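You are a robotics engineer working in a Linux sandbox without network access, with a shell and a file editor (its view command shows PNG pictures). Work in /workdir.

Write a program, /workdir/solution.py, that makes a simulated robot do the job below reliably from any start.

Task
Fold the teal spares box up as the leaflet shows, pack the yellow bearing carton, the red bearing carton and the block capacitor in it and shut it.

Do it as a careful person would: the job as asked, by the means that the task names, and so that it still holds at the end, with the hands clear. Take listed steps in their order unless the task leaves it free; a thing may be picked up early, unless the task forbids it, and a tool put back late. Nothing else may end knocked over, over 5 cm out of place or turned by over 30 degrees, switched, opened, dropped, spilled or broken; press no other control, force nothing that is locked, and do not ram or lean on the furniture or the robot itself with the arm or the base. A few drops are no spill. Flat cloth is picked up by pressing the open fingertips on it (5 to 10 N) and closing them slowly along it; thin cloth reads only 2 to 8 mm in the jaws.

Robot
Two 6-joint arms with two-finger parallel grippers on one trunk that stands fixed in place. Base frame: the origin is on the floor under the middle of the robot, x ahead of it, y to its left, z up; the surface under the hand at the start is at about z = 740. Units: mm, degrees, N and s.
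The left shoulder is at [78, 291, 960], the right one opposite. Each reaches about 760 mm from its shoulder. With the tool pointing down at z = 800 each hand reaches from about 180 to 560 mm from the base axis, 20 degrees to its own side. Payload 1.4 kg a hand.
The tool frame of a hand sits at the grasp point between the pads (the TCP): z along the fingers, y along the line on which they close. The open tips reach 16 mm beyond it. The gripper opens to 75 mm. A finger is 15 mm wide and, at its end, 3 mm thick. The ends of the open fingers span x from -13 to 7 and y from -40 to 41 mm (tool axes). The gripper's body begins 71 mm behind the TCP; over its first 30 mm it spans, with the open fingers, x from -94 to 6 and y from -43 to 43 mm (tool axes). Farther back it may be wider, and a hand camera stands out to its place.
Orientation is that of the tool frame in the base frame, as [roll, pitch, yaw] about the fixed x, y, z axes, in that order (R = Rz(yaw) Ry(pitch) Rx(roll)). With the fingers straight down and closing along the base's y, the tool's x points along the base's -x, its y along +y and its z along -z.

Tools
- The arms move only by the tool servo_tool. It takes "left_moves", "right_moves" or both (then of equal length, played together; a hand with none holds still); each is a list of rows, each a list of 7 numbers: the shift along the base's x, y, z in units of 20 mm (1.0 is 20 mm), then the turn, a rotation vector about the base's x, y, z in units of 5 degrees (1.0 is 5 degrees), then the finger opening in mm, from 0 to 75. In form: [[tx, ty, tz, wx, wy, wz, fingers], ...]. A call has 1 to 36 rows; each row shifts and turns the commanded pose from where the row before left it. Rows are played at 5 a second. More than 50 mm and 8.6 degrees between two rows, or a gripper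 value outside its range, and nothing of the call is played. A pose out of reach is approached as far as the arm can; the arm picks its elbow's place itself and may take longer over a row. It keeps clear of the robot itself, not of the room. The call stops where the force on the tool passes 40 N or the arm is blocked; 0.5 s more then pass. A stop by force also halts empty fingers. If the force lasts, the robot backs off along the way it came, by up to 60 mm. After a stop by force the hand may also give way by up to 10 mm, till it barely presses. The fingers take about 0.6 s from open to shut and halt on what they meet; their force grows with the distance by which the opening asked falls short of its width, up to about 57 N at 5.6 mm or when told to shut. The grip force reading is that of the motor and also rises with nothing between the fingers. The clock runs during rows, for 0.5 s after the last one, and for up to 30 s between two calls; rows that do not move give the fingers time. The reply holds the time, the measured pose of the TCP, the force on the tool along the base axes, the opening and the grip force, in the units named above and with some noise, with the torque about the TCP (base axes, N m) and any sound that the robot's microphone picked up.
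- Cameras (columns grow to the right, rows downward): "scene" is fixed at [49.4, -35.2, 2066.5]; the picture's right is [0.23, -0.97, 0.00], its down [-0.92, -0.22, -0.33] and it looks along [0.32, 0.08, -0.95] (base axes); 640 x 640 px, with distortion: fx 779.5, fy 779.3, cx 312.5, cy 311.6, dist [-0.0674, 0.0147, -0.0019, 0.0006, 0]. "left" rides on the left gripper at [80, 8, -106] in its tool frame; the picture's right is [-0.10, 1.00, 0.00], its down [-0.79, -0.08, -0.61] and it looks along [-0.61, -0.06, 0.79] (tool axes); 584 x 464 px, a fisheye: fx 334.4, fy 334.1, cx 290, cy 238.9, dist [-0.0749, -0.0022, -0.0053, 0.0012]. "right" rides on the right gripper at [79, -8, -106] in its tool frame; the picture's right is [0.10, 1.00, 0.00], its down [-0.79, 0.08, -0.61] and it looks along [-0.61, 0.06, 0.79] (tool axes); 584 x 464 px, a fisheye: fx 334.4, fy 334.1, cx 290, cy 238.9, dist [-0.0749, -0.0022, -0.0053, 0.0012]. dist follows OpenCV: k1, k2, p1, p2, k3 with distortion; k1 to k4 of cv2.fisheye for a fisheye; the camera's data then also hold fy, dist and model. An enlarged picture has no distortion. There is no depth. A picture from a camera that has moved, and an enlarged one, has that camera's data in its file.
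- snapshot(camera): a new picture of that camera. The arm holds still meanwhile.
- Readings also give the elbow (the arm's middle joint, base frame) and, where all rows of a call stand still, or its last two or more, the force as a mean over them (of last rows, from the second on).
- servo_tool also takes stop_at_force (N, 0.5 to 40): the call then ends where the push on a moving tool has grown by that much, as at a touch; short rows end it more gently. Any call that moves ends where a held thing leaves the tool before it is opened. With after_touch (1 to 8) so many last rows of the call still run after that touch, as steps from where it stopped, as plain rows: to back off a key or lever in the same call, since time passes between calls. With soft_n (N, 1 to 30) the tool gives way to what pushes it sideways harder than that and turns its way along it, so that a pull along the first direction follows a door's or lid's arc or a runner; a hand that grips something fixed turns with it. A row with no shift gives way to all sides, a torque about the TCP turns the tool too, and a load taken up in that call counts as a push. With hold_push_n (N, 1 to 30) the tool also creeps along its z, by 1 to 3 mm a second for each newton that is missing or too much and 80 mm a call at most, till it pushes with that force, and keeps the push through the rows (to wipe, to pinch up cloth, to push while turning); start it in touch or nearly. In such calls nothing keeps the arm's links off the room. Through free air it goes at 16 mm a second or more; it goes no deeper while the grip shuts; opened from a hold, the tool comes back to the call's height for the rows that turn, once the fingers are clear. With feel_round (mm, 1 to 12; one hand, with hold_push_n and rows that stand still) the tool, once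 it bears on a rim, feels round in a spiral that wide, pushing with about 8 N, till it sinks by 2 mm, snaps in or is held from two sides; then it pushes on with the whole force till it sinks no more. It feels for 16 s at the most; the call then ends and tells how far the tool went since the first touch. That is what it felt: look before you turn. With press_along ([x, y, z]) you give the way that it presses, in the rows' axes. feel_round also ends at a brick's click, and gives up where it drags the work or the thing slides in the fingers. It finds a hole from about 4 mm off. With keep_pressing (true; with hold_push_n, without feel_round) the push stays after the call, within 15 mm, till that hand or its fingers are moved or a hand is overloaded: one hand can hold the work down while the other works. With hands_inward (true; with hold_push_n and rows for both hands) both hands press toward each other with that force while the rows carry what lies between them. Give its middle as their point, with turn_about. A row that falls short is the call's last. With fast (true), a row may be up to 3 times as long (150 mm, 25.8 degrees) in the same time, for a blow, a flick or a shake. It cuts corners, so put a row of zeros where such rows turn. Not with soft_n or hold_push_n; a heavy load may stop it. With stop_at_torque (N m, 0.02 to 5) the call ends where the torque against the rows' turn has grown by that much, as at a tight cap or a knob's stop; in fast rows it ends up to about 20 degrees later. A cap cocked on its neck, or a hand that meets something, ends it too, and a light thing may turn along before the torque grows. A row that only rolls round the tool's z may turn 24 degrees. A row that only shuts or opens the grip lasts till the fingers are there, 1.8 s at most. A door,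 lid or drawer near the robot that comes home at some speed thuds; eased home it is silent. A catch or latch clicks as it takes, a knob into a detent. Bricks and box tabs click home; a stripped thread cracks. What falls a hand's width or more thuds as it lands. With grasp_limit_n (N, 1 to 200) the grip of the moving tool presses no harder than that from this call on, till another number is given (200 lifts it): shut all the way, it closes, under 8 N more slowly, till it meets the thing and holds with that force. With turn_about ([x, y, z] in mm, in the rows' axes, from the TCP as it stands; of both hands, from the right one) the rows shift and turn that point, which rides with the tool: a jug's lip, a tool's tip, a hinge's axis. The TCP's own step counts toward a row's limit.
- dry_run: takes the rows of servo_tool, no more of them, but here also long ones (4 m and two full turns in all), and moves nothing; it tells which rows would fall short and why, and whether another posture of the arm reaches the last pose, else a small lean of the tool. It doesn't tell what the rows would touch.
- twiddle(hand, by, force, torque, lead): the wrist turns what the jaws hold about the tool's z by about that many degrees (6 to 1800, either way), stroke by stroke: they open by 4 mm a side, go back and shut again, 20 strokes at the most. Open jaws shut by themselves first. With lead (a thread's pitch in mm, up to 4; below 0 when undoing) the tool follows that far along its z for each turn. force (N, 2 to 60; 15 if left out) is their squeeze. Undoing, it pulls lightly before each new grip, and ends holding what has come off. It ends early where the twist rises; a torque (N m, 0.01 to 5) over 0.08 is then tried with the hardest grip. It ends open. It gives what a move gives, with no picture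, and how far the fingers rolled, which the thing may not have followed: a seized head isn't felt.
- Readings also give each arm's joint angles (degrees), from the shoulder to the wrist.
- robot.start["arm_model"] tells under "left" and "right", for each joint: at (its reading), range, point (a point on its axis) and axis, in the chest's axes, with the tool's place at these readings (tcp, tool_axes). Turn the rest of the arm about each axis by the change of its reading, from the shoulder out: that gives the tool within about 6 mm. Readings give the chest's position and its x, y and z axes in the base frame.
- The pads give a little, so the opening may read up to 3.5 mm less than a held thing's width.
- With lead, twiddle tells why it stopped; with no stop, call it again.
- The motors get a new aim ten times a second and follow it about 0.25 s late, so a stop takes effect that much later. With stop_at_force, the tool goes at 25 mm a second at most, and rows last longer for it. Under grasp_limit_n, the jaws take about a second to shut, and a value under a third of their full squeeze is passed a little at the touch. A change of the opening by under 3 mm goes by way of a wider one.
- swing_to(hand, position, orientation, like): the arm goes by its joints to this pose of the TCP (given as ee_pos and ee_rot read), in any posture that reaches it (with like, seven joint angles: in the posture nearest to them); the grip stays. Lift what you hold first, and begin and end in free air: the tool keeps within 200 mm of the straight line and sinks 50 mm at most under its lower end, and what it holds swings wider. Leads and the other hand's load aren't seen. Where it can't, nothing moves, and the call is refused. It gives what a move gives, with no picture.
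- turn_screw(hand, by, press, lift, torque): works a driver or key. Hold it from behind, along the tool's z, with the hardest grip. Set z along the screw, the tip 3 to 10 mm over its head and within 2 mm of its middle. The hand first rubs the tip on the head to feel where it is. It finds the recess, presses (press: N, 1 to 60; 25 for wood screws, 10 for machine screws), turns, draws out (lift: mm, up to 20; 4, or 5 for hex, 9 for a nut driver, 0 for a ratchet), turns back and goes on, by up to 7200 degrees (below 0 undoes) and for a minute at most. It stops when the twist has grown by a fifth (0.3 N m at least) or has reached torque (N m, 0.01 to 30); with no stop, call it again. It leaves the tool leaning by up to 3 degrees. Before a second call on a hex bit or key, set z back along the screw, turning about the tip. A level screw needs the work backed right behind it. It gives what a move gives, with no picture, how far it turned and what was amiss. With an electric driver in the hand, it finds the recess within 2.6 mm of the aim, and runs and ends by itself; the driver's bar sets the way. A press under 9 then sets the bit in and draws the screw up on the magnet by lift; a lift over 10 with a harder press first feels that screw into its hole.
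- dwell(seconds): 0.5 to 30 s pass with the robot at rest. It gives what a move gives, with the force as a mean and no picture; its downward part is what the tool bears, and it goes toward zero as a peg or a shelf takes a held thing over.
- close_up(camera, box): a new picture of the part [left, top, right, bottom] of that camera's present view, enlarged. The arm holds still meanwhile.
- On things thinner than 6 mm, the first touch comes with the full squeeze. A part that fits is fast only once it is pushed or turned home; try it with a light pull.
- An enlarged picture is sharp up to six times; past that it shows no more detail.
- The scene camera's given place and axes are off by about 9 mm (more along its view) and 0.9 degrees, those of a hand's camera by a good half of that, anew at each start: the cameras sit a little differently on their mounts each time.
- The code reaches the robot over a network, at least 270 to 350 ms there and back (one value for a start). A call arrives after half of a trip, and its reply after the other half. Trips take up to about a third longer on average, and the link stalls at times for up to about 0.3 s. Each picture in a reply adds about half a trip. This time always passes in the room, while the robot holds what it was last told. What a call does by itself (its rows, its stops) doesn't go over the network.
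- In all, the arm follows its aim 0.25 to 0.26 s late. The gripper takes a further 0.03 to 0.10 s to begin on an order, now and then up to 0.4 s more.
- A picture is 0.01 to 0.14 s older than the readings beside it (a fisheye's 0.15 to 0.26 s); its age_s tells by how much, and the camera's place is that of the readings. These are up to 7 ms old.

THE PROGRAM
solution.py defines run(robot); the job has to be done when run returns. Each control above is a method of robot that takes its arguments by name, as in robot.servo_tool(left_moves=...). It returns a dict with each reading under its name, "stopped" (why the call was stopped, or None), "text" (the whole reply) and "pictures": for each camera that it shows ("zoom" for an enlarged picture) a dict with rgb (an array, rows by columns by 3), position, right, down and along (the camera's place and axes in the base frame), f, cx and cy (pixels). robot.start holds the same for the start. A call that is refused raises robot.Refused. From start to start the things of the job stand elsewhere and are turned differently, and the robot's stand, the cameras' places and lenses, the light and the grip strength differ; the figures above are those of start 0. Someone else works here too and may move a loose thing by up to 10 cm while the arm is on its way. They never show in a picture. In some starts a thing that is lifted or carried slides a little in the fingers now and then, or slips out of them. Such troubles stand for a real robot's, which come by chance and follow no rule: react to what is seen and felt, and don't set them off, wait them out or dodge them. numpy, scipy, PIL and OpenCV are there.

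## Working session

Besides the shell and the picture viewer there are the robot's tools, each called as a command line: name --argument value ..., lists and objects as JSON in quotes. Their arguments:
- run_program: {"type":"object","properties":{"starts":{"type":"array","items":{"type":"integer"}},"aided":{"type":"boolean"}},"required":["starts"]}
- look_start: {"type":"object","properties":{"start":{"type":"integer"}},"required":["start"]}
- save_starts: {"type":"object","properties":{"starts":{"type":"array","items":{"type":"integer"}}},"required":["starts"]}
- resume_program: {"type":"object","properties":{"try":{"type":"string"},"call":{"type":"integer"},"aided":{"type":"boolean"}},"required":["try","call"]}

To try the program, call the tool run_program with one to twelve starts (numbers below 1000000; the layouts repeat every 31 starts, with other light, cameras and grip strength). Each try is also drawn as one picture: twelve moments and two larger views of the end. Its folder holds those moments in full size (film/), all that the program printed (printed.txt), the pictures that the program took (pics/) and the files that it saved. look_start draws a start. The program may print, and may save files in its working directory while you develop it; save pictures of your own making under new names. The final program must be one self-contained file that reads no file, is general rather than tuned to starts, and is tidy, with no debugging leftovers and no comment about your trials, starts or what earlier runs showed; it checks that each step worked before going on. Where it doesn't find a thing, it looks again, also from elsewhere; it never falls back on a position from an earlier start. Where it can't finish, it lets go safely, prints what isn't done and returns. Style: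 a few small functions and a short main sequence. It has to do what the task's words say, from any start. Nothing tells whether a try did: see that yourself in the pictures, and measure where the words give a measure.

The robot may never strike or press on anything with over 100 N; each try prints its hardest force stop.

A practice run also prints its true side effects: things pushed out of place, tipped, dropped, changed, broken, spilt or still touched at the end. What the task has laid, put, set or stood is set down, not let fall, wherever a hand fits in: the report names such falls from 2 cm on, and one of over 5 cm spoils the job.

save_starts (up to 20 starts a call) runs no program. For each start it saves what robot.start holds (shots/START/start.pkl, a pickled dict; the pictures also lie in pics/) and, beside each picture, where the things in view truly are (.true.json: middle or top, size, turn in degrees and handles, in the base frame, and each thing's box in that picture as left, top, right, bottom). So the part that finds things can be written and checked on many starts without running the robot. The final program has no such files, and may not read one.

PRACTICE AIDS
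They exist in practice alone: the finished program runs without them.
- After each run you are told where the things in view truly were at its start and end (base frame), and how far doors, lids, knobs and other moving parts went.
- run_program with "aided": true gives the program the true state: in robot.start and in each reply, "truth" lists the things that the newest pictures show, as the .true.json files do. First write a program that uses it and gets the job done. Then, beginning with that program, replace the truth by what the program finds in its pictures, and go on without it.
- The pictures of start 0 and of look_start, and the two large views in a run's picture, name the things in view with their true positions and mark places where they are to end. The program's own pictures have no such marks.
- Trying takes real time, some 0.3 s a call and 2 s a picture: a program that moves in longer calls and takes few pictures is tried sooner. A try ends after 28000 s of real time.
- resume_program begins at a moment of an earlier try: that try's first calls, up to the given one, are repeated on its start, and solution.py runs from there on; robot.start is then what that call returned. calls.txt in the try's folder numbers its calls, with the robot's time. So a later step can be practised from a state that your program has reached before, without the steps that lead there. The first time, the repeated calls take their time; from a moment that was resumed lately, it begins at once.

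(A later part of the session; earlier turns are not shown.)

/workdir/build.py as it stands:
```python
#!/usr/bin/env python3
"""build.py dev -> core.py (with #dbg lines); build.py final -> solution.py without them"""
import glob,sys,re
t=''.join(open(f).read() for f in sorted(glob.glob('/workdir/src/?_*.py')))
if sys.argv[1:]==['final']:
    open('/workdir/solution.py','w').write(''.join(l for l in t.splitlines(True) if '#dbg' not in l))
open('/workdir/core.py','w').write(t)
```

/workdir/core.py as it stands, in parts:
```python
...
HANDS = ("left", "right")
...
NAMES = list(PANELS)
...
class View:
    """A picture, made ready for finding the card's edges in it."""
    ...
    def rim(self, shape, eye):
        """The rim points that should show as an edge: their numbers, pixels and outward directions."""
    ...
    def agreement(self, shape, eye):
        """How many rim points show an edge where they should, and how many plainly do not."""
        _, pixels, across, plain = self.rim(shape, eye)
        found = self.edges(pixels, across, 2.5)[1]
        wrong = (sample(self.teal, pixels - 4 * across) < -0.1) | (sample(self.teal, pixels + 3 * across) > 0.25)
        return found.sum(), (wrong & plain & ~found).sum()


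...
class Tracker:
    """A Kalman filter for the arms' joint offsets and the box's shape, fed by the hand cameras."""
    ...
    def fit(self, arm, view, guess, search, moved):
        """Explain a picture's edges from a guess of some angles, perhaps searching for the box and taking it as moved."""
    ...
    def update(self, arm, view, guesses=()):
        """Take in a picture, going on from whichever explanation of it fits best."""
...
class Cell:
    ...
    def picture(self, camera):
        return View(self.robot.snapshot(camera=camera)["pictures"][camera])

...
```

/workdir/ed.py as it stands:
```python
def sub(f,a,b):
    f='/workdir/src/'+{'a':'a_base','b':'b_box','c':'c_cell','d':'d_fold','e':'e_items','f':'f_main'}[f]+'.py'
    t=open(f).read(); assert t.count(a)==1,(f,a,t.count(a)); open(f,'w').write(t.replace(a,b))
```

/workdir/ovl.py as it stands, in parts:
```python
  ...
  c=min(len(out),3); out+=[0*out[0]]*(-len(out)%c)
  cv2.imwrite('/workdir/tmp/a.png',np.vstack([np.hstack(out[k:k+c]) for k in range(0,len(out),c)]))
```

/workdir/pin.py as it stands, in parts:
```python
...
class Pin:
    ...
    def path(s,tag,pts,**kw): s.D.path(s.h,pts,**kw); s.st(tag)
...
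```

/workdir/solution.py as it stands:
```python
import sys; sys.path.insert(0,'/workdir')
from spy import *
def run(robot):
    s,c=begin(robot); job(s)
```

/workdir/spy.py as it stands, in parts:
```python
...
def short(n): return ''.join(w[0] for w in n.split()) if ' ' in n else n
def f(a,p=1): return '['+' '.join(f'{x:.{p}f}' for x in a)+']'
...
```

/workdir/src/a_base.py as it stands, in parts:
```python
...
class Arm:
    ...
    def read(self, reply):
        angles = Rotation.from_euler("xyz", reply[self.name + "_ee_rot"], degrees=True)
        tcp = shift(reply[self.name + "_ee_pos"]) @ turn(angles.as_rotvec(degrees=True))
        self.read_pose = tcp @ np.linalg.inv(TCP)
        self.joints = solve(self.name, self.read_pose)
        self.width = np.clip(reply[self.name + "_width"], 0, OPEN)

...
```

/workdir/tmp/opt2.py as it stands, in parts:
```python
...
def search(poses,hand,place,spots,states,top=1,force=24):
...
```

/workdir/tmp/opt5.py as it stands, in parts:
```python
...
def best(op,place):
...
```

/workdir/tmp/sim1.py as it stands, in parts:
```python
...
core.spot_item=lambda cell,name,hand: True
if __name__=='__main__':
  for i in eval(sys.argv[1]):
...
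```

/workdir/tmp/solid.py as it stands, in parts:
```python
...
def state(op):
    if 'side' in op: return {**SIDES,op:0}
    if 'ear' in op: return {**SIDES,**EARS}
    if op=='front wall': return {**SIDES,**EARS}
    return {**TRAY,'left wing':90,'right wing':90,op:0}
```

run_program --starts '[71,80,87,70,85,84,62,75]' --aided true

```text
start 71: the program ran to its end; ended at 157 s after 100 calls; force stops 0; side effects: none; picture: runs/039_start71/film.png
truly, at the start (base frame, mm): teal spares box middle [306.0, -44.0, 741.0], turned -174.0 degrees; bearing carton middle [220.0, 192.0, 748.0], turned -89.0 degrees; teal spares box inside top [306.0, -45.0, 743.0], turned -174.0 degrees; bearing carton middle [538.0, 162.0, 748.0], turned 14.0 degrees; block capacitor middle [430.0, -473.0, 750.0], turned 19.0 degrees; teal spares box front wall middle [296.0, 52.0, 741.0], turned to -0.0 degrees (shut 90.0, open 0.0); teal spares box wall top middle [293.0, 79.0, 741.0], turned to -0.0 degrees (shut 90.0, open 0.0); teal spares box lid middle [325.0, -229.0, 741.0], turned to 0.0 degrees (shut 90.0, open 0.0); teal spares box inner wall middle [290.0, 106.0, 741.0], turned to 0.0 degrees (shut 90.0, open 0.0); teal spares box back wall middle [316.0, -139.0, 741.0], turned to -0.0 degrees (shut 90.0, open 0.0); teal spares box right front ear middle [196.0, 43.0, 741.0], turned to -0.0 degrees (shut 90.0, open 0.0); teal spares box left lid wing middle [415.0, -223.0, 741.0], turned to 0.0 degrees (shut 90.0, open 0.0); teal spares box left back ear middle [416.0, -128.0, 741.0], turned to 0.0 degrees (shut 90.0, open 0.0); teal spares box right lid wing middle [236.0, -241.0, 741.0], turned to 0.0 degrees (shut 90.0, open 0.0); teal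 spares box lid flap middle [334.0, -314.0, 741.0], turned to 0.0 degrees (shut 90.0, open 0.0); teal spares box left front ear middle [396.0, 64.0, 741.0], turned to -0.0 degrees (shut 90.0, open 0.0)
truly, at the end (base frame, mm): teal spares box middle [306.0, -44.0, 741.0], turned -174.0 degrees; bearing carton middle [220.0, 192.0, 748.0], turned -89.0 degrees; teal spares box inside top [306.0, -45.0, 743.0], turned -174.0 degrees; bearing carton middle [538.0, 162.0, 748.0], turned 14.0 degrees; block capacitor middle [430.0, -473.0, 750.0], turned 19.0 degrees; teal spares box lid flap middle [334.0, -314.0, 741.0], turned to 0.0 degrees (shut 90.0, open 0.0); teal spares box inner wall middle [290.0, 106.0, 741.0], turned to 0.0 degrees (shut 90.0, open 0.0); teal spares box lid middle [325.0, -229.0, 741.0], turned to 0.0 degrees (shut 90.0, open 0.0); teal spares box wall top middle [293.0, 79.0, 741.0], turned to -0.0 degrees (shut 90.0, open 0.0); teal spares box right lid wing middle [236.0, -241.0, 741.0], turned to 0.0 degrees (shut 90.0, open 0.0); teal spares box right front ear middle [196.0, 43.0, 741.0], turned to -0.0 degrees (shut 90.0, open 0.0); teal spares box left lid wing middle [415.0, -223.0, 741.0], turned to 0.0 degrees (shut 90.0, open 0.0); teal spares box front wall middle [296.0, 52.0, 741.0], turned to -0.0 degrees (shut 90.0, open 0.0); teal spares box back wall middle [316.0, -139.0, 741.0], turned to -0.0 degrees (shut 90.0, open 0.0); teal spares box right back ear middle [216.0, -149.0, 741.0], turned to 0.0 degrees (shut 90.0, open 0.0); teal spares box left back ear middle [416.0, -128.0, 741.0], turned to 0.0 degrees (shut 90.0, open 0.0)
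truly, parts that move: teal spares box front wall turns from 90 (shut) to 0 (open) degrees: -0 at the start, -0 to -0 on the way, -0 at the end; teal spares box wall top turns from 90 (shut) to 0 (open) degrees: -0 at the start, -0 to -0 on the way, -0 at the end; teal spares box lid turns from 90 (shut) to 0 (open) degrees: 0 at the start, 0 to 0 on the way, 0 at the end; teal spares box inner wall turns from 90 (shut) to 0 (open) degrees: 0 at the start, 0 to 0 on the way, 0 at the end; teal spares box back wall turns from 90 (shut) to 0 (open) degrees: -0 at the start, -0 to -0 on the way, -0 at the end; teal spares box right front ear turns from 90 (shut) to 0 (open) degrees: -0 at the start, -0 to -0 on the way, -0 at the end; teal spares box left lid wing turns from 90 (shut) to 0 (open) degrees: 0 at the start, 0 to 0 on the way, 0 at the end; teal spares box left back ear turns from 90 (shut) to 0 (open) degrees: 0 at the start, 0 to 0 on the way, 0 at the end

start 80: the program ran to its end; ended at 37 s after 26 calls; force stops 0; side effects: none; picture: runs/039_start80/film.png
truly, at the start (base frame, mm): teal spares box middle [343.0, -24.0, 741.0], turned 166.0 degrees; bearing carton middle [475.0, 174.0, 748.0], turned -21.0 degrees; teal spares box inside top [342.0, -25.0, 743.0], turned 166.0 degrees; bearing carton middle [595.0, 101.0, 748.0], turned 10.0 degrees; block capacitor middle [723.0, -255.0, 750.0], turned 32.0 degrees; teal spares box lid middle [299.0, -205.0, 741.0], turned to -0.0 degrees (shut 90.0, open 0.0); teal spares box left lid wing middle [385.0, -229.0, 741.0], turned to 0.0 degrees (shut 90.0, open 0.0); teal spares box back wall middle [320.0, -117.0, 741.0], turned to -0.0 degrees (shut 90.0, open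 0.0); teal spares box left back ear middle [418.0, -140.0, 741.0], turned to 0.0 degrees (shut 90.0, open 0.0); teal spares box lid flap middle [278.0, -288.0, 741.0], turned to 0.0 degrees (shut 90.0, open 0.0); teal spares box right lid wing middle [210.0, -186.0, 741.0], turned to 0.0 degrees (shut 90.0, open 0.0); teal spares box right front ear middle [268.0, 95.0, 741.0], turned to -0.0 degrees (shut 90.0, open 0.0); teal spares box inner wall middle [379.0, 122.0, 741.0], turned to 0.0 degrees (shut 90.0, open 0.0); teal spares box wall top middle [372.0, 96.0, 741.0], turned to -0.0 degrees (shut 90.0, open 0.0); teal spares box right back ear middle [223.0, -92.0, 741.0], turned to 0.0 degrees (shut 90.0, open 0.0); teal spares box front wall middle [366.0, 69.0, 741.0], turned to -0.0 degrees (shut 90.0, open 0.0)
truly, at the end (base frame, mm): teal spares box middle [343.0, -24.0, 741.0], turned 166.0 degrees; bearing carton middle [475.0, 174.0, 748.0], turned -21.0 degrees; teal spares box inside top [342.0, -25.0, 743.0], turned 166.0 degrees; bearing carton middle [595.0, 101.0, 748.0], turned 10.0 degrees; block capacitor middle [723.0, -255.0, 750.0], turned 32.0 degrees; teal spares box lid middle [299.0, -205.0, 741.0], turned to -0.0 degrees (shut 90.0, open 0.0); teal spares box back wall middle [320.0, -117.0, 741.0], turned to -0.0 degrees (shut 90.0, open 0.0); teal spares box right lid wing middle [210.0, -186.0, 741.0], turned to 0.0 degrees (shut 90.0, open 0.0); teal spares box lid flap middle [278.0, -288.0, 741.0], turned to 0.0 degrees (shut 90.0, open 0.0); teal spares box left lid wing middle [385.0, -229.0, 741.0], turned to 0.0 degrees (shut 90.0, open 0.0); teal spares box right back ear middle [223.0, -92.0, 741.0], turned to 0.0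 degrees (shut 90.0, open 0.0); teal spares box left back ear middle [418.0, -140.0, 741.0], turned to 0.0 degrees (shut 90.0, open 0.0); teal spares box right side middle [245.0, 0.0, 741.0], turned to -0.0 degrees (shut 90.0, open 0.0); teal spares box left side middle [441.0, -48.0, 741.0], turned to -0.0 degrees (shut 90.0, open 0.0); teal spares box inner wall middle [379.0, 122.0, 741.0], turned to 0.0 degrees (shut 90.0, open 0.0); teal spares box wall top middle [372.0, 96.0, 741.0], turned to -0.0 degrees (shut 90.0, open 0.0)
truly, parts that move: teal spares box lid turns from 90 (shut) to 0 (open) degrees: -0 at the start, -0 to -0 on the way, -0 at the end; teal spares box left lid wing turns from 90 (shut) to 0 (open) degrees: 0 at the start, 0 to 0 on the way, 0 at the end; teal spares box back wall turns from 90 (shut) to 0 (open) degrees: -0 at the start, -0 to -0 on the way, -0 at the end; teal spares box left back ear turns from 90 (shut) to 0 (open) degrees: 0 at the start, 0 to 0 on the way, 0 at the end; teal spares box lid flap turns from 90 (shut) to 0 (open) degrees: 0 at the start, 0 to 0 on the way, 0 at the end; teal spares box right lid wing turns from 90 (shut) to 0 (open) degrees: 0 at the start, 0 to 0 on the way, 0 at the end; teal spares box right front ear turns from 90 (shut) to 0 (open) degrees: -0 at the start, -0 to -0 on the way, -0 at the end; teal spares box inner wall turns from 90 (shut) to 0 (open) degrees: 0 at the start, 0 to 0 on the way, 0 at the end

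start 87: the program ran to its end; ended at 528 s after 211 calls; force stops 1, the hardest at 40 N; side effects: none; picture: runs/039_start87/film.png
truly, at the start (base frame, mm): teal spares box middle [415.0, 31.0, 741.0], turned -110.0 degrees; bearing carton middle [606.0, 188.0, 748.0], turned 129.0 degrees; teal spares box inside top [417.0, 30.0, 743.0], turned -110.0 degrees; bearing carton middle [510.0, 224.0, 748.0], turned -103.0 degrees; block capacitor middle [733.0, -196.0, 750.0], turned 12.0 degrees; teal spares box left front ear middle [358.0, 159.0, 741.0], turned to -0.0 degrees (shut 90.0, open 0.0); teal spares box left side middle [450.0, 125.0, 741.0], turned to -0.0 degrees (shut 90.0, open 0.0); teal spares box front wall middle [325.0, 64.0, 741.0], turned to -0.0 degrees (shut 90.0, open 0.0); teal spares box wall top middle [300.0, 73.0, 741.0], turned to -0.0 degrees (shut 90.0, open 0.0); teal spares box inner wall middle [274.0, 82.0, 741.0], turned to -0.0 degrees (shut 90.0, open 0.0); teal spares box right front ear middle [289.0, -30.0, 741.0], turned to -0.0 degrees (shut 90.0, open 0.0); teal spares box right side middle [381.0, -64.0, 741.0], turned to -0.0 degrees (shut 90.0, open 0.0); teal spares box left back ear middle [539.0, 92.0, 741.0], turned to 0.0 degrees (shut 90.0, open 0.0); teal spares box back wall middle [505.0, -2.0, 741.0], turned to -0.0 degrees (shut 90.0, open 0.0); teal spares box right back ear middle [470.0, -96.0, 741.0], turned to 0.0 degrees (shut 90.0, open 0.0); teal spares box left lid wing middle [624.0, 50.0, 741.0], turned to 0.0 degrees (shut 90.0, open 0.0)
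truly, at the end (base frame, mm): teal spares box middle [350.0, 38.0, 742.0], turned -171.0 degrees; bearing carton middle [528.0, 313.0, 748.0], turned 94.0 degrees; teal spares box inside top [350.0, 36.0, 743.0], turned -171.0 degrees; bearing carton middle [510.0, 224.0, 748.0], turned -103.0 degrees; block capacitor middle [733.0, -196.0, 750.0], turned 12.0 degrees; teal spares box left front ear middle [388.0, 113.0, 767.0], turned to 88.4 degrees (shut 90.0, open 0.0); teal spares box lid middle [377.0, -146.0, 741.0], turned to 0.0 degrees (shut 90.0, open 0.0); teal spares box front wall middle [335.0, 133.0, 742.0], turned to 0.9 degrees (shut 90.0, open 0.0); teal spares box back wall middle [364.0, -57.0, 742.0], turned to -0.1 degrees (shut 90.0, open 0.0); teal spares box left side middle [427.0, 49.0, 766.0], turned to 86.3 degrees (shut 90.0, open 0.0); teal spares box wall top middle [331.0, 160.0, 742.0], turned to 0.0 degrees (shut 90.0, open 0.0); teal spares box right back ear middle [308.0, -38.0, 768.0], turned to 88.0 degrees (shut 90.0, open 0.0); teal spares box left back ear middle [410.0, -23.0, 767.0], turned to 88.3 degrees (shut 90.0, open 0.0); teal spares box right lid wing middle [289.0, -163.0, 742.0], turned to 0.2 degrees (shut 90.0, open 0.0); teal spares box left lid wing middle [467.0, -136.0, 742.0], turned to 0.1 degrees (shut 90.0, open 0.0); teal spares box inner wall middle [327.0, 186.0, 743.0], turned to 0.3 degrees (shut 90.0, open 0.0)
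truly, parts that move: teal spares box left front ear turns from 90 (shut) to 0 (open) degrees: -0 at the start, -23.7 to 155.2 on the way, 88.4 at the end; teal spares box left side turns from 90 (shut) to 0 (open) degrees: -0 at the start, -0 to 144.7 on the way, 86.3 at the end; teal spares box front wall turns from 90 (shut) to 0 (open) degrees: -0 at the start, -1.9 to 1.9 on the way, 0.9 at the end; teal spares box wall top turns from 90 (shut) to 0 (open) degrees: -0 at the start, -0.3 to 0.6 on the way, 0 at the end; teal spares box inner wall turns from 90 (shut) to 0 (open) degrees: -0 at the start, -0 to 1.1 on the way, 0.3 at the end; teal spares box right front ear turns from 90 (shut) to 0 (open) degrees: -0 at the start, -13.9 to -0 on the way, -0.9 at the end; teal spares box right side turns from 90 (shut) to 0 (open) degrees: -0 at the start, -0.1 to 141.2 on the way, 84.4 at the end; teal spares box left back ear turns from 90 (shut) to 0 (open) degrees: 0 at the start, -23.7 to 155 on the way, 88.3 at the end

start 70: the program ran to its end; ended at 913 s after 365 calls; force stops 2, the hardest at 40 N; side effects: none; picture: runs/039_start70/film.png
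truly, at the start (base frame, mm): teal spares box middle [490.0, -126.0, 741.0], turned 10.0 degrees; bearing carton middle [505.0, 255.0, 748.0], turned 77.0 degrees; teal spares box inside top [490.0, -124.0, 743.0], turned 10.0 degrees; bearing carton middle [604.0, 102.0, 748.0], turned 28.0 degrees; block capacitor middle [397.0, -317.0, 750.0], turned -80.0 degrees; teal spares box left side middle [391.0, -143.0, 741.0], turned to -0.0 degrees (shut 90.0, open 0.0); teal spares box left back ear middle [375.0, -49.0, 741.0], turned to 0.0 degrees (shut 90.0, open 0.0); teal spares box left lid wing middle [370.0, 46.0, 741.0], turned to 0.0 degrees (shut 90.0, open 0.0); teal spares box left front ear middle [407.0, -239.0, 741.0], turned to -0.0 degrees (shut 90.0, open 0.0); teal spares box back wall middle [474.0, -32.0, 741.0], turned to -0.0 degrees (shut 90.0, open 0.0); teal spares box lid flap middle [445.0, 142.0, 741.0], turned to 0.0 degrees (shut 90.0, open 0.0); teal spares box lid middle [459.0, 58.0, 741.0], turned to 0.0 degrees (shut 90.0, open 0.0); teal spares box front wall middle [506.0, -220.0, 741.0], turned to -0.0 degrees (shut 90.0, open 0.0); teal spares box wall top middle [511.0, -247.0, 741.0], turned to -0.0 degrees (shut 90.0, open 0.0); teal spares box inner wall middle [515.0, -274.0, 741.0], turned to 0.0 degrees (shut 90.0, open 0.0); teal spares box right side middle [590.0, -109.0, 741.0], turned to -0.0 degrees (shut 90.0, open 0.0)
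truly, at the end (base frame, mm): teal spares box middle [341.0, 41.0, 742.0], turned -172.0 degrees; bearing carton middle [430.0, 304.0, 748.0], turned -178.0 degrees; teal spares box inside top [342.0, 39.0, 743.0], turned -172.0 degrees; bearing carton middle [520.0, 245.0, 748.0], turned -3.0 degrees; block capacitor middle [560.0, -373.0, 750.0], turned -99.0 degrees; teal spares box right back ear middle [301.0, -35.0, 767.0], turned to 88.3 degrees (shut 90.0, open 0.0); teal spares box left back ear middle [406.0, -20.0, 770.0], turned to 87.6 degrees (shut 90.0, open 0.0); teal spares box inner wall middle [327.0, 142.0, 781.0], turned to 62.2 degrees (shut 90.0, open 0.0); teal spares box wall top middle [324.0, 157.0, 761.0], turned to 52.1 degrees (shut 90.0, open 0.0); teal spares box back wall middle [355.0, -54.0, 742.0], turned to -0.0 degrees (shut 90.0, open 0.0); teal spares box right side middle [264.0, 29.0, 766.0], turned to 85.6 degrees (shut 90.0, open 0.0); teal spares box left side middle [422.0, 53.0, 765.0], turned to 78.3 degrees (shut 90.0, open 0.0); teal spares box front wall middle [328.0, 134.0, 750.0], turned to 19.6 degrees (shut 90.0, open 0.0); teal spares box right front ear middle [283.0, 100.0, 768.0], turned to 92.2 degrees (shut 90.0, open 0.0); teal spares box left front ear middle [383.0, 118.0, 771.0], turned to 85.5 degrees (shut 90.0, open 0.0); teal spares box lid middle [368.0, -144.0, 741.0], turned to 0.0 degrees (shut 90.0, open 0.0)
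truly, parts that move: teal spares box left side turns from 90 (shut) to 0 (open) degrees: -0 at the start, -0.2 to 145.5 on the way, 78.3 at the end; teal spares box left back ear turns from 90 (shut) to 0 (open) degrees: 0 at the start, -26 to 155.3 on the way, 87.6 at the end; teal spares box left lid wing turns from 90 (shut) to 0 (open) degrees: 0 at the start, 0 to 0.5 on the way, 0.5 at the end; teal spares box left front ear turns from 90 (shut) to 0 (open) degrees: -0 at the start, -26 to 155.2 on the way, 85.5 at the end; teal spares box back wall turns from 90 (shut) to 0 (open) degrees: -0 at the start, -2.1 to 2.5 on the way, -0 at the end; teal spares box lid flap turns from 90 (shut) to 0 (open) degrees: 0 at the start, 0 to 0.2 on the way, 0.1 at the end; teal spares box lid turns from 90 (shut) to 0 (open) degrees: 0 at the start, -0.4 to 2.1 on the way, 0 at the end; teal spares box front wall turns from 90 (shut) to 0 (open) degrees: -0 at the start, -2.9 to 90.6 on the way, 19.6 at the end

start 85: the program ran to its end; ended at 1290 s after 536 calls; force stops 3, the hardest at 40 N; side effects: spares box flap is still touched; picture: runs/039_start85/film.png
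truly, at the start (base frame, mm): teal spares box middle [467.0, -171.0, 741.0], turned -85.0 degrees; bearing carton middle [292.0, 85.0, 748.0], turned -123.0 degrees; teal spares box inside top [469.0, -170.0, 743.0], turned -85.0 degrees; bearing carton middle [400.0, 79.0, 748.0], turned -147.0 degrees; block capacitor middle [462.0, -390.0, 750.0], turned 5.0 degrees; teal spares box inner wall middle [318.0, -184.0, 741.0], turned to 0.0 degrees (shut 90.0, open 0.0); teal spares box right front ear middle [379.0, -279.0, 741.0], turned to -0.0 degrees (shut 90.0, open 0.0); teal spares box wall top middle [344.0, -182.0, 741.0], turned to -0.0 degrees (shut 90.0, open 0.0); teal spares box front wall middle [372.0, -179.0, 741.0], turned to -0.0 degrees (shut 90.0, open 0.0); teal spares box right side middle [476.0, -271.0, 741.0], turned to -0.0 degrees (shut 90.0, open 0.0); teal spares box left front ear middle [361.0, -79.0, 741.0], turned to -0.0 degrees (shut 90.0, open 0.0); teal spares box left side middle [458.0, -70.0, 741.0], turned to -0.0 degrees (shut 90.0, open 0.0); teal spares box right back ear middle [571.0, -262.0, 741.0], turned to 0.0 degrees (shut 90.0, open 0.0); teal spares box back wall middle [563.0, -162.0, 741.0], turned to -0.0 degrees (shut 90.0, open 0.0); teal spares box left back ear middle [553.0, -62.0, 741.0], turned to 0.0 degrees (shut 90.0, open 0.0); box leaflet middle [667.0, 217.0, 873.0], turned -90.0 degrees
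truly, at the end (base frame, mm): teal spares box middle [361.0, 84.0, 741.0], turned -176.0 degrees; teal spares box lid flap middle [358.0, 143.0, 846.0], turned to 43.4 degrees (shut 90.0, open 0.0); teal spares box lid middle [362.0, 66.0, 820.0], turned to 68.1 degrees (shut 90.0, open 0.0); teal spares box wall top middle [357.0, 152.0, 790.0], turned to 79.9 degrees (shut 90.0, open 0.0); teal spares box right lid wing middle [292.0, 73.0, 806.0], turned to 95.2 degrees (shut 90.0, open 0.0); teal spares box back wall middle [366.0, 10.0, 766.0], turned to 83.9 degrees (shut 90.0, open 0.0); teal spares box left lid wing middle [433.0, 82.0, 806.0], turned to 93.0 degrees (shut 90.0, open 0.0); teal spares box inner wall middle [357.0, 149.0, 767.0], turned to 99.1 degrees (shut 90.0, open 0.0); teal spares box front wall middle [357.0, 156.0, 766.0], turned to 89.5 degrees (shut 90.0, open 0.0); teal spares box right back ear middle [316.0, 12.0, 766.0], turned to 89.1 degrees (shut 90.0, open 0.0); teal spares box right front ear middle [309.0, 149.0, 766.0], turned to 89.6 degrees (shut 90.0, open 0.0); teal spares box right side middle [285.0, 79.0, 766.0], turned to 89.0 degrees (shut 90.0, open 0.0); box leaflet middle [667.0, 217.0, 873.0], turned -90.0 degrees
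truly, parts that move: teal spares box inner wall turns from 90 (shut) to 0 (open) degrees: 0 at the start, -0.1 to 111.1 on the way, 99.1 at the end; teal spares box right front ear turns from 90 (shut) to 0 (open) degrees: -0 at the start, -17.6 to 155.1 on the way, 89.6 at the end; teal spares box wall top turns from 90 (shut) to 0 (open) degrees: -0 at the start, -0.2 to 97.2 on the way, 79.9 at the end; teal spares box front wall turns from 90 (shut) to 0 (open) degrees: -0 at the start, -1.8 to 90.8 on the way, 89.5 at the end; teal spares box right side turns from 90 (shut) to 0 (open) degrees: -0 at the start, -0 to 142.4 on the way, 89 at the end; teal spares box left front ear turns from 90 (shut) to 0 (open) degrees: -0 at the start, -18.6 to 154.9 on the way, 89.6 at the end; teal spares box left side turns from 90 (shut) to 0 (open) degrees: -0 at the start, -0 to 142.8 on the way, 89 at the end; teal spares box right back ear turns from 90 (shut) to 0 (open) degrees: 0 at the start, -16.1 to 155.2 on the way, 89.1 at the end

start 84: the program ran to its end; ended at 895 s after 366 calls; force stops 2, the hardest at 40 N; side effects: none; picture: runs/039_start84/film.png
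truly, at the start (base frame, mm): teal spares box middle [483.0, 2.0, 741.0], turned -157.0 degrees; bearing carton middle [335.0, 324.0, 748.0], turned 118.0 degrees; teal spares box inside top [484.0, 0.0, 743.0], turned -157.0 degrees; bearing carton middle [542.0, 443.0, 748.0], turned -41.0 degrees; block capacitor middle [280.0, -210.0, 750.0], turned 137.0 degrees; teal spares box inner wall middle [425.0, 140.0, 741.0], turned to 0.0 degrees (shut 90.0, open 0.0); teal spares box right side middle [391.0, -38.0, 741.0], turned to -0.0 degrees (shut 90.0, open 0.0); teal spares box wall top middle [435.0, 115.0, 741.0], turned to -0.0 degrees (shut 90.0, open 0.0); teal spares box right front ear middle [353.0, 52.0, 741.0], turned to -0.0 degrees (shut 90.0, open 0.0); teal spares box front wall middle [446.0, 90.0, 741.0], turned to -0.0 degrees (shut 90.0, open 0.0); teal spares box right back ear middle [428.0, -125.0, 741.0], turned to 0.0 degrees (shut 90.0, open 0.0); teal spares box left front ear middle [538.0, 131.0, 741.0], turned to -0.0 degrees (shut 90.0, open 0.0); teal spares box right lid wing middle [474.0, -208.0, 741.0], turned to 0.0 degrees (shut 90.0, open 0.0); teal spares box back wall middle [521.0, -87.0, 741.0], turned to -0.0 degrees (shut 90.0, open 0.0); teal spares box left side middle [576.0, 41.0, 741.0], turned to -0.0 degrees (shut 90.0, open 0.0); teal spares box lid middle [556.0, -170.0, 741.0], turned to 0.0 degrees (shut 90.0, open 0.0)
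truly, at the end (base frame, mm): teal spares box middle [356.0, 80.0, 742.0], turned -174.0 degrees; teal spares box inside top [356.0, 79.0, 743.0], turned -174.0 degrees; bearing carton middle [542.0, 443.0, 748.0], turned -41.0 degrees; block capacitor middle [285.0, -332.0, 750.0], turned 79.0 degrees; teal spares box lid flap middle [383.0, -189.0, 749.0], turned to 23.2 degrees (shut 90.0, open 0.0); teal spares box back wall middle [365.0, -15.0, 742.0], turned to -0.0 degrees (shut 90.0, open 0.0); teal spares box right back ear middle [313.0, 6.0, 766.0], turned to 87.4 degrees (shut 90.0, open 0.0); teal spares box lid middle [374.0, -105.0, 741.0], turned to 0.0 degrees (shut 90.0, open 0.0); teal spares box left back ear middle [412.0, 16.0, 766.0], turned to 87.5 degrees (shut 90.0, open 0.0); teal spares box right lid wing middle [305.0, -115.0, 759.0], turned to 96.6 degrees (shut 90.0, open 0.0); teal spares box left lid wing middle [445.0, -101.0, 760.0], turned to 94.2 degrees (shut 90.0, open 0.0); teal spares box right side middle [279.0, 73.0, 766.0], turned to 88.7 degrees (shut 90.0, open 0.0); teal spares box left side middle [432.0, 88.0, 766.0], turned to 89.3 degrees (shut 90.0, open 0.0); teal spares box wall top middle [349.0, 148.0, 790.0], turned to 79.9 degrees (shut 90.0, open 0.0); teal spares box inner wall middle [349.0, 145.0, 767.0], turned to 99.1 degrees (shut 90.0, open 0.0); teal spares box right front ear middle [301.0, 144.0, 766.0], turned to 89.6 degrees (shut 90.0, open 0.0)
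truly, parts that move: teal spares box inner wall turns from 90 (shut) to 0 (open) degrees: 0 at the start, -0.1 to 110.3 on the way, 99.1 at the end; teal spares box right side turns from 90 (shut) to 0 (open) degrees: -0 at the start, -0 to 142.1 on the way, 88.7 at the end; teal spares box wall top turns from 90 (shut) to 0 (open) degrees: -0 at the start, -0.3 to 97.5 on the way, 79.9 at the end; teal spares box right front ear turns from 90 (shut) to 0 (open) degrees: -0 at the start, -17 to 155.6 on the way, 89.6 at the end; teal spares box front wall turns from 90 (shut) to 0 (open) degrees: -0 at the start, -1.6 to 91.2 on the way, 89.5 at the end; teal spares box right back ear turns from 90 (shut) to 0 (open) degrees: 0 at the start, -13.9 to 155.3 on the way, 87.4 at the end; teal spares box left front ear turns from 90 (shut) to 0 (open) degrees: -0 at the start, -24.9 to 151.1 on the way, 89.6 at the end; teal spares box right lid wing turns from 90 (shut) to 0 (open) degrees: 0 at the start, 0 to 172 on the way, 96.6 at the end

start 62: the program ran to its end; ended at 1196 s after 448 calls; force stops 1, the hardest at 40 N; side effects: none; picture: runs/039_start62/film.png
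truly, at the start (base frame, mm): teal spares box middle [426.0, -35.0, 741.0], turned -70.0 degrees; bearing carton middle [488.0, 198.0, 748.0], turned -161.0 degrees; teal spares box inside top [428.0, -35.0, 743.0], turned -70.0 degrees; bearing carton middle [477.0, 281.0, 748.0], turned 140.0 degrees; block capacitor middle [535.0, -254.0, 750.0], turned 168.0 degrees; teal spares box wall top middle [310.0, -77.0, 741.0], turned to -0.0 degrees (shut 90.0, open 0.0); teal spares box inner wall middle [285.0, -86.0, 741.0], turned to 0.0 degrees (shut 90.0, open 0.0); teal spares box front wall middle [336.0, -68.0, 741.0], turned to -0.0 degrees (shut 90.0, open 0.0); teal spares box right front ear middle [369.0, -163.0, 741.0], turned to -0.0 degrees (shut 90.0, open 0.0); teal spares box left front ear middle [300.0, 26.0, 741.0], turned to -0.0 degrees (shut 90.0, open 0.0); teal spares box right side middle [460.0, -130.0, 741.0], turned to -0.0 degrees (shut 90.0, open 0.0); teal spares box left side middle [392.0, 59.0, 741.0], turned to -0.0 degrees (shut 90.0, open 0.0); teal spares box back wall middle [516.0, -3.0, 741.0], turned to -0.0 degrees (shut 90.0, open 0.0); teal spares box right back ear middle [550.0, -98.0, 741.0], turned to 0.0 degrees (shut 90.0, open 0.0); teal spares box left back ear middle [482.0, 91.0, 741.0], turned to 0.0 degrees (shut 90.0, open 0.0); teal spares box lid middle [601.0, 28.0, 741.0], turned to 0.0 degrees (shut 90.0, open 0.0)
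truly, at the end (base frame, mm): teal spares box middle [358.0, 79.0, 741.0], turned -173.0 degrees; bearing carton middle [327.0, 92.0, 751.0], turned -83.0 degrees; teal spares box inside top [358.0, 77.0, 743.0], turned -173.0 degrees; bearing carton middle [386.0, 94.0, 751.0], turned 96.0 degrees; block capacitor middle [360.0, 40.0, 753.0], turned -173.0 degrees; teal spares box wall top middle [349.0, 147.0, 790.0], turned to 79.6 degrees (shut 90.0, open 0.0); teal spares box lid flap middle [389.0, -179.0, 759.0], turned to 66.9 degrees (shut 90.0, open 0.0); teal spares box inner wall middle [350.0, 143.0, 767.0], turned to 99.5 degrees (shut 90.0, open 0.0); teal spares box front wall middle [349.0, 150.0, 766.0], turned to 89.5 degrees (shut 90.0, open 0.0); teal spares box left side middle [434.0, 88.0, 766.0], turned to 89.5 degrees (shut 90.0, open 0.0); teal spares box right side middle [282.0, 70.0, 766.0], turned to 89.5 degrees (shut 90.0, open 0.0); teal spares box left front ear middle [397.0, 153.0, 766.0], turned to 89.6 degrees (shut 90.0, open 0.0); teal spares box left back ear middle [415.0, 16.0, 766.0], turned to 87.7 degrees (shut 90.0, open 0.0); teal spares box right back ear middle [317.0, 6.0, 766.0], turned to 91.2 degrees (shut 90.0, open 0.0); teal spares box right lid wing middle [311.0, -117.0, 760.0], turned to 95.1 degrees (shut 90.0, open 0.0); teal spares box back wall middle [369.0, -16.0, 742.0], turned to 0.0 degrees (shut 90.0, open 0.0)
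truly, parts that move: teal spares box wall top turns from 90 (shut) to 0 (open) degrees: -0 at the start, -0.3 to 97.4 on the way, 79.6 at the end; teal spares box inner wall turns from 90 (shut) to 0 (open) degrees: 0 at the start, 0 to 110.4 on the way, 99.5 at the end; teal spares box front wall turns from 90 (shut) to 0 (open) degrees: -0 at the start, -1.8 to 90.6 on the way, 89.5 at the end; teal spares box right front ear turns from 90 (shut) to 0 (open) degrees: -0 at the start, -20.2 to 154.5 on the way, 89.6 at the end; teal spares box left front ear turns from 90 (shut) to 0 (open) degrees: -0 at the start, -27.4 to 152.4 on the way, 89.6 at the end; teal spares box right side turns from 90 (shut) to 0 (open) degrees: -0 at the start, -0 to 143.3 on the way, 89.5 at the end; teal spares box left side turns from 90 (shut) to 0 (open) degrees: -0 at the start, -0.1 to 146 on the way, 89.5 at the end; teal spares box back wall turns from 90 (shut) to 0 (open) degrees: -0 at the start, -0.8 to 2 on the way, 0 at the end

start 75: the program ran to its end; ended at 1288 s after 495 calls; force stops 0; side effects: spares box lid is still touched; picture: runs/039_start75/film.png
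truly, at the start (base frame, mm): teal spares box middle [425.0, -50.0, 741.0], turned -100.0 degrees; bearing carton middle [650.0, 260.0, 748.0], turned -152.0 degrees; teal spares box inside top [426.0, -50.0, 743.0], turned -100.0 degrees; bearing carton middle [395.0, 227.0, 748.0], turned -174.0 degrees; block capacitor middle [459.0, -247.0, 750.0], turned -63.0 degrees; teal spares box right front ear middle [311.0, -132.0, 741.0], turned to -0.0 degrees (shut 90.0, open 0.0); teal spares box front wall middle [330.0, -33.0, 741.0], turned to -0.0 degrees (shut 90.0, open 0.0); teal spares box wall top middle [303.0, -28.0, 741.0], turned to -0.0 degrees (shut 90.0, open 0.0); teal spares box inner wall middle [277.0, -24.0, 741.0], turned to 0.0 degrees (shut 90.0, open 0.0); teal spares box right side middle [407.0, -149.0, 741.0], turned to -0.0 degrees (shut 90.0, open 0.0); teal spares box left front ear middle [346.0, 66.0, 741.0], turned to -0.0 degrees (shut 90.0, open 0.0); teal spares box left side middle [442.0, 50.0, 741.0], turned to -0.0 degrees (shut 90.0, open 0.0); teal spares box right back ear middle [501.0, -165.0, 741.0], turned to 0.0 degrees (shut 90.0, open 0.0); teal spares box back wall middle [519.0, -66.0, 741.0], turned to -0.0 degrees (shut 90.0, open 0.0); teal spares box left back ear middle [536.0, 33.0, 741.0], turned to 0.0 degrees (shut 90.0, open 0.0); teal spares box right lid wing middle [595.0, -171.0, 741.0], turned to 0.0 degrees (shut 90.0, open 0.0)
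truly, at the end (base frame, mm): teal spares box middle [361.0, 99.0, 741.0], turned -170.0 degrees; teal spares box lid flap middle [350.0, 166.0, 818.0], turned to 65.1 degrees (shut 90.0, open 0.0); teal spares box wall top middle [350.0, 166.0, 790.0], turned to 83.2 degrees (shut 90.0, open 0.0); teal spares box lid middle [363.0, 91.0, 811.0], turned to 70.7 degrees (shut 90.0, open 0.0); teal spares box inner wall middle [350.0, 162.0, 767.0], turned to 95.9 degrees (shut 90.0, open 0.0); teal spares box front wall middle [349.0, 169.0, 766.0], turned to 89.4 degrees (shut 90.0, open 0.0); teal spares box right front ear middle [303.0, 158.0, 766.0], turned to 89.6 degrees (shut 90.0, open 0.0); teal spares box right lid wing middle [292.0, 87.0, 795.0], turned to 95.9 degrees (shut 90.0, open 0.0); teal spares box right side middle [286.0, 85.0, 766.0], turned to 89.5 degrees (shut 90.0, open 0.0); teal spares box left side middle [437.0, 112.0, 766.0], turned to 88.8 degrees (shut 90.0, open 0.0); teal spares box back wall middle [374.0, 28.0, 766.0], turned to 90.5 degrees (shut 90.0, open 0.0); teal spares box right back ear middle [324.0, 23.0, 766.0], turned to 90.0 degrees (shut 90.0, open 0.0)
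truly, parts that move: teal spares box right front ear turns from 90 (shut) to 0 (open) degrees: -0 at the start, -21.6 to 155.3 on the way, 89.6 at the end; teal spares box front wall turns from 90 (shut) to 0 (open) degrees: -0 at the start, -2.3 to 90.9 on the way, 89.4 at the end; teal spares box wall top turns from 90 (shut) to 0 (open) degrees: -0 at the start, -0.3 to 97.3 on the way, 83.2 at the end; teal spares box inner wall turns from 90 (shut) to 0 (open) degrees: 0 at the start, 0 to 110.8 on the way, 95.9 at the end; teal spares box right side turns from 90 (shut) to 0 (open) degrees: -0 at the start, -0 to 143.8 on the way, 89.5 at the end; teal spares box left front ear turns from 90 (shut) to 0 (open) degrees: -0 at the start, -27.9 to 153.9 on the way, 89.6 at the end; teal spares box left side turns from 90 (shut) to 0 (open) degrees: -0 at the start, -0 to 146.3 on the way, 88.8 at the end; teal spares box right back ear turns from 90 (shut) to 0 (open) degrees: 0 at the start, -20.3 to 155.8 on the way, 90 at the end
```

```bash
cd /workdir && cat > sum.py <<'E'
#!/usr/bin/env python3
import sys,glob,re
for d in sorted(glob.glob(f'runs/{sys.argv[1]}_start*')):
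    o=[]
    try: L=open(d+'/out.txt').read().splitlines()
    except: continue
    for i,l in enumerate(L):
        w=l.split()
        if '=====' in l: o.append(''.join(x[0] for x in w[-1].split('_'))+'@'+w[0])
        elif re.search('TROUBLE|GAVE|SURVEY|ALL DONE|AGAIN',l): o.append('<'+w[0]+' '+re.sub(r'TROUBLE |a move was stopped: |\(\d+, \d+, \[.*','',' '.join(w[2:]))[:55]+'>')
        elif 'EXC' in l: o.append('EXC '+' '.join(L[-5:])[-330:])
    print(d[5:],' '.join(o))
E
chmod +x sum.py; ./sum.py 039
```

```text
039_start62 b@8 rs@86 <120 AGAIN> ls@154 lbe@174 <187 AGAIN> rbe@200 lfe@213 rfe@226 <259 stopped in row 2 (right hand): the force on the tool pa> <262 SURVEY (np.int64(43), np.int64(22), [1, 1, 10])> fw@266 lw@304 rw@334 <344 the box does not show as expected (np.int64(106), np.in> <347 AGAIN> <357 the box does not show as expected (np.int64(97), np.int> <360 AGAIN> <370 the box does not show as expected (np.int64(105), np.in> <373 AGAIN> f@386 y@398 r@412 bc@424 <426 the box does not show as expected (np.int64(118), np.in> <430 SURVEY (np.int64(123), np.int64(59), [57, 54, 48, 20, -> <432 AGAIN> <434 the box does not show as expected (np.int64(119), np.in> <438 SURVEY (np.int64(122), np.int64(63), [54, 51, 47, 33, -> <440 AGAIN> <442 the box does not show as expected (np.int64(117), np.in> <446 SURVEY (np.int64(120), np.int64(60), [55, 52, 46, 31, -> <448 AGAIN> <448 GAVE UP lid the box does not show as expected>
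039_start70 b@11 <60 stopped in row 11 (right hand): the force on the tool p> <67 the box is not where it was (np.int64(204), np.int64(2)> <75 stopped in row 8 (right hand): the force on the tool pa> <81 the box is not where it was (np.int64(207), np.int64(2)> <97 the left hand could not get where it should (np.int64(1> <105 the left hand could not get where it should (np.int64(1> rs@156 <183 a finger slipped off a panel (np.int64(90), np.int64(0)> <186 AGAIN> ls@217 lbe@237 <250 AGAIN> rbe@263 lfe@276 rfe@289 <323 AGAIN> <335 a finger slipped off a panel (np.int64(158), np.int64(0> <338 AGAIN> <357 AGAIN> <362 the box does not show as expected (np.int64(117), np.in> <365 AGAIN> <365 GAVE UP front_wall the box does not show as expected>
039_start71 b@9 <26 the left hand could not get where it should (np.int64(1> <28 AGAIN> <30 the left hand could not get where it should (np.int64(1> <32 AGAIN> <34 the left hand could not get where it should (np.int64(1> <36 AGAIN> <38 the left hand could not get where it should (np.int64(1> <40 AGAIN> <40 the left hand could not get where it should (np.int64(1> <43 AGAIN> <45 the left hand could not get where it should (np.int64(2> <47 AGAIN> <49 the left hand could not get where it should (np.int64(2> <51 AGAIN> <53 the left hand could not get where it should (np.int64(2> <55 AGAIN> <57 the left hand could not get where it should (np.int64(2> <59 AGAIN> <59 the left hand could not get where it should (np.int64(2> <62 AGAIN> <64 the left hand could not get where it should (np.int64(2> <66 AGAIN> <68 the left hand could not get where it should (np.int64(2> <70 AGAIN> <72 the left hand could not get where it should (np.int64(2> <74 AGAIN> <76 the left hand could not get where it should (np.int64(2> <78 AGAIN> <78 the left hand could not get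 where it should (np.int64(2> <81 AGAIN> <83 the left hand could not get where it should (np.int64(2> <85 AGAIN> <87 the left hand could not get where it should (np.int64(2> <89 AGAIN> <91 the left hand could not get where it should (np.int64(2> <93 AGAIN> <95 the left hand could not get where it should (np.int64(2> <97 AGAIN> <97 the left hand could not get where it should (np.int64(2> <100 AGAIN> <100 GAVE UP right_side the left hand could not get where it>
039_start75 b@9 rs@88 ls@129 lbe@149 rbe@162 lfe@175 <188 AGAIN> <201 AGAIN> <214 AGAIN> rfe@227 fw@267 lw@306 rw@337 f@358 y@370 r@382 bc@394 <417 the box does not show as expected (np.int64(17), np.int> <421 AGAIN> <423 the box does not show as expected (np.int64(124), np.in> <427 the box does not show as expected (np.int64(106), np.in> <431 the box does not show as expected (np.int64(108), np.in> <435 the box does not show as expected (np.int64(124), np.in> <439 the box does not show as expected (np.int64(108), np.in> <443 the box does not show as expected (np.int64(107), np.in> <447 the box does not show as expected (np.int64(128), np.in> <451 the box does not show as expected (np.int64(104), np.in> <465 the box does not show as expected (np.int64(71), np.int> <469 AGAIN> <491 the box does not show as expected (np.int64(107), np.in> <495 AGAIN> <495 GAVE UP lid the box does not show as expected>
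039_start80 <26 GAVE UP box the fingers were not seen against the blank>
039_start84 b@8 <27 stopped in row 13 (left hand): the force on the tool pa> <33 the box is not where it was (np.int64(136), np.int64(0)> <36 AGAIN> rs@76 ls@117 lbe@137 rbe@150 lfe@163 <176 AGAIN> <189 AGAIN> rfe@202 <239 AGAIN> <249 stopped in row 2 (right hand): the force on the tool pa> fw@252 lw@292 rw@322 <332 the box does not show as expected (np.int64(100), np.in> <335 AGAIN> <345 the box does not show as expected (np.int64(102), np.in> <348 AGAIN> <358 the box does not show as expected (np.int64(99), np.int> <361 AGAIN> <363 the box does not show as expected (np.int64(103), np.in> <366 AGAIN> <366 GAVE UP flap the box does not show as expected>
039_start85 b@10 <49 the left hand could not get where it should (np.int64(1> <57 stopped in row 21 (right hand): the force on the tool p> <63 the box is not where it was (np.int64(122), np.int64(0)> <87 stopped in row 2 (right hand): the force on the tool pa> <90 AGAIN> rs@125 ls@166 lbe@186 <199 AGAIN> rbe@212 lfe@225 rfe@238 <274 AGAIN> <286 AGAIN> <296 stopped in row 2 (right hand): the force on the tool pa> fw@299 <303 the box does not show as expected (np.int64(150), np.in> <307 the box does not show as expected (np.int64(154), np.in> <311 the box does not show as expected (np.int64(153), np.in> lw@351 rw@382 f@403 y@415 r@427 bc@443 <466 the box does not show as expected (np.int64(65), np.int> <470 AGAIN> <472 the box does not show as expected (np.int64(57), np.int> <476 AGAIN> l@535 <535 ALL DONE>
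039_start87 b@8 <16 stopped in row 7 (left hand): the held thing left the t> <19 AGAIN> <46 stopped in row 1 (right hand): the force on the tool pa> <49 AGAIN> rs@85 ls@126 lbe@146 rbe@159 <172 AGAIN> <185 AGAIN> <198 AGAIN> <211 AGAIN> <211 GAVE UP left_front_ear it did not come out as it should>
```

```bash
cd /workdir && cat > lk.py <<'E'
#!/usr/bin/env python3
"""lk.py RUN:n ... : replay looks and draw them (green found, red wrong, yellow neither)"""
import sys,pickle; sys.path.insert(0,'/workdir')
from spy import *
from types import SimpleNamespace as NS
import functools,glob
@functools.cache
def looks(run): return pickle.load(open(glob.glob(f'/workdir/runs/{run.replace("_","_start")}/log.pkl')[0],'rb'))[0]
def load(l):
    pic=dict(l['pic']); pic['rgb']=cv2.imdecode(pic['rgb'],1)
    arms={h:NS(name=h,lens=l['lens'],mount=l['mount']) for h in HANDS}; T=Tracker(arms); T.state[:]=l['state']; T.cover=l['cover'].copy()
    return T,arms[l['hand']],View(pic)
def true_angles(l):
    o={}
    for t in l['truth'].values():
        if 'now' in t: o[t['name'][16:].replace('lid wing','wing').replace('lid flap','flap')]=t['now']
    return o
def draw(T,arm,view,state,text=''):
    eye=T.eye(arm,view,state); im=(255*(view.picture['rgb'][...,::-1]/255)**0.7).astype('u1').copy()
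    _,px,ac,plain=view.rim(state[12:],eye); found,wrong=view.verdicts(state[12:],eye)
    for p,a,b in zip(px,found,wrong): cv2.circle(im,tuple(map(int,p)),1,(0,255,0) if a else (0,0,255) if b else (0,255,255),-1)
    cv2.putText(im,f'{text} {found.sum()}/{wrong.sum()}',(4,16),0,.5,(255,255,255)); return im
def sheet(ims,cols=3):
    while len(ims)%cols: ims.append(ims[0]*0)
    cv2.imwrite('/workdir/tmp/a.png',np.vstack([np.hstack(ims[k:k+cols]) for k in range(0,len(ims),cols)]))
if __name__=='__main__':
    ims=[]
    for a in sys.argv[1:]:
        run,n=a.split(':'); l=min(looks(run),key=lambda l:abs(l['n']-int(n))); T,arm,view=load(l)
        try: T.update(arm,view,l['guesses']); ok='ok'
        except Trouble: ok='REJ'
        st=T.best.state; tr=true_angles(l)
        print(run,l['n'],l['hand'],ok,T.last[2],f(st[12:15],0),' '.join(f"{short(n)}={st[14+i]:.0f}/{tr.get(n,np.nan):.0f}" for i,n in enumerate(NAMES) if i and (abs(st[14+i]-tr.get(n,st[14+i]))>4)))
        ims.append(draw(T,arm,view,st,f'{run}:{l["n"]}'))
    sheet(ims,min(3,len(ims)))
E
chmod +x lk.py; python3 - <<'E'
from ed import sub
sub('b','''    def agreement(self, shape, eye):
        """How many rim points show an edge where they should, and how many plainly do not."""''','''    def verdicts(self, shape, eye):
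        """Which rim points show an edge where they should, and which plainly do not."""''')
sub('b',"return found.sum(), (wrong & plain & ~found).sum()","return found, wrong & plain & ~found")
sub('b',"right, wrong = view.agreement(state[12:], self.eye(arm, view, state))","right, wrong = np.sum(view.verdicts(state[12:], self.eye(arm, view, state)), 1)")
sub('b',"self.last = (best.right, best.wrong, [round(fit.score) for fit in fits])  #dbg","self.best, self.last = best, (int(best.right), int(best.wrong), [round(fit.score) for fit in fits])  #dbg")
E
./build.py; ./lk.py 039_62:344 039_62:426 039_84:332 039_75:423 039_85:303 039_70:362
```

```text
039_62 344 left REJ [56, 56, 50] [360 81 -82] fw=0/90 wt=0/80 iw=14/100 rfe=83/90
039_62 426 left REJ [49, 49, 44] [354 81 -83] fw=0/90 wt=0/80 iw=-6/100 flap=95/67 lfe=82/90 rfe=82/90
039_84 332 left REJ [52, 52, 42] [358 86 -82] wt=90/80 iw=90/99
039_75 423 left REJ [-100, -100, 58] [351 179 -84] wt=90/83 iw=90/96 bw=66/32 lid=20/12 flap=100/64 lfe=84/90 rfe=85/90
039_85 303 left REJ [66, 66, 59] [364 47 -85] wt=90/80 iw=90/99
039_70 362 left REJ [46, 46, 40] [363 37 -83] fw=72/20 wt=46/52 iw=51/62
```

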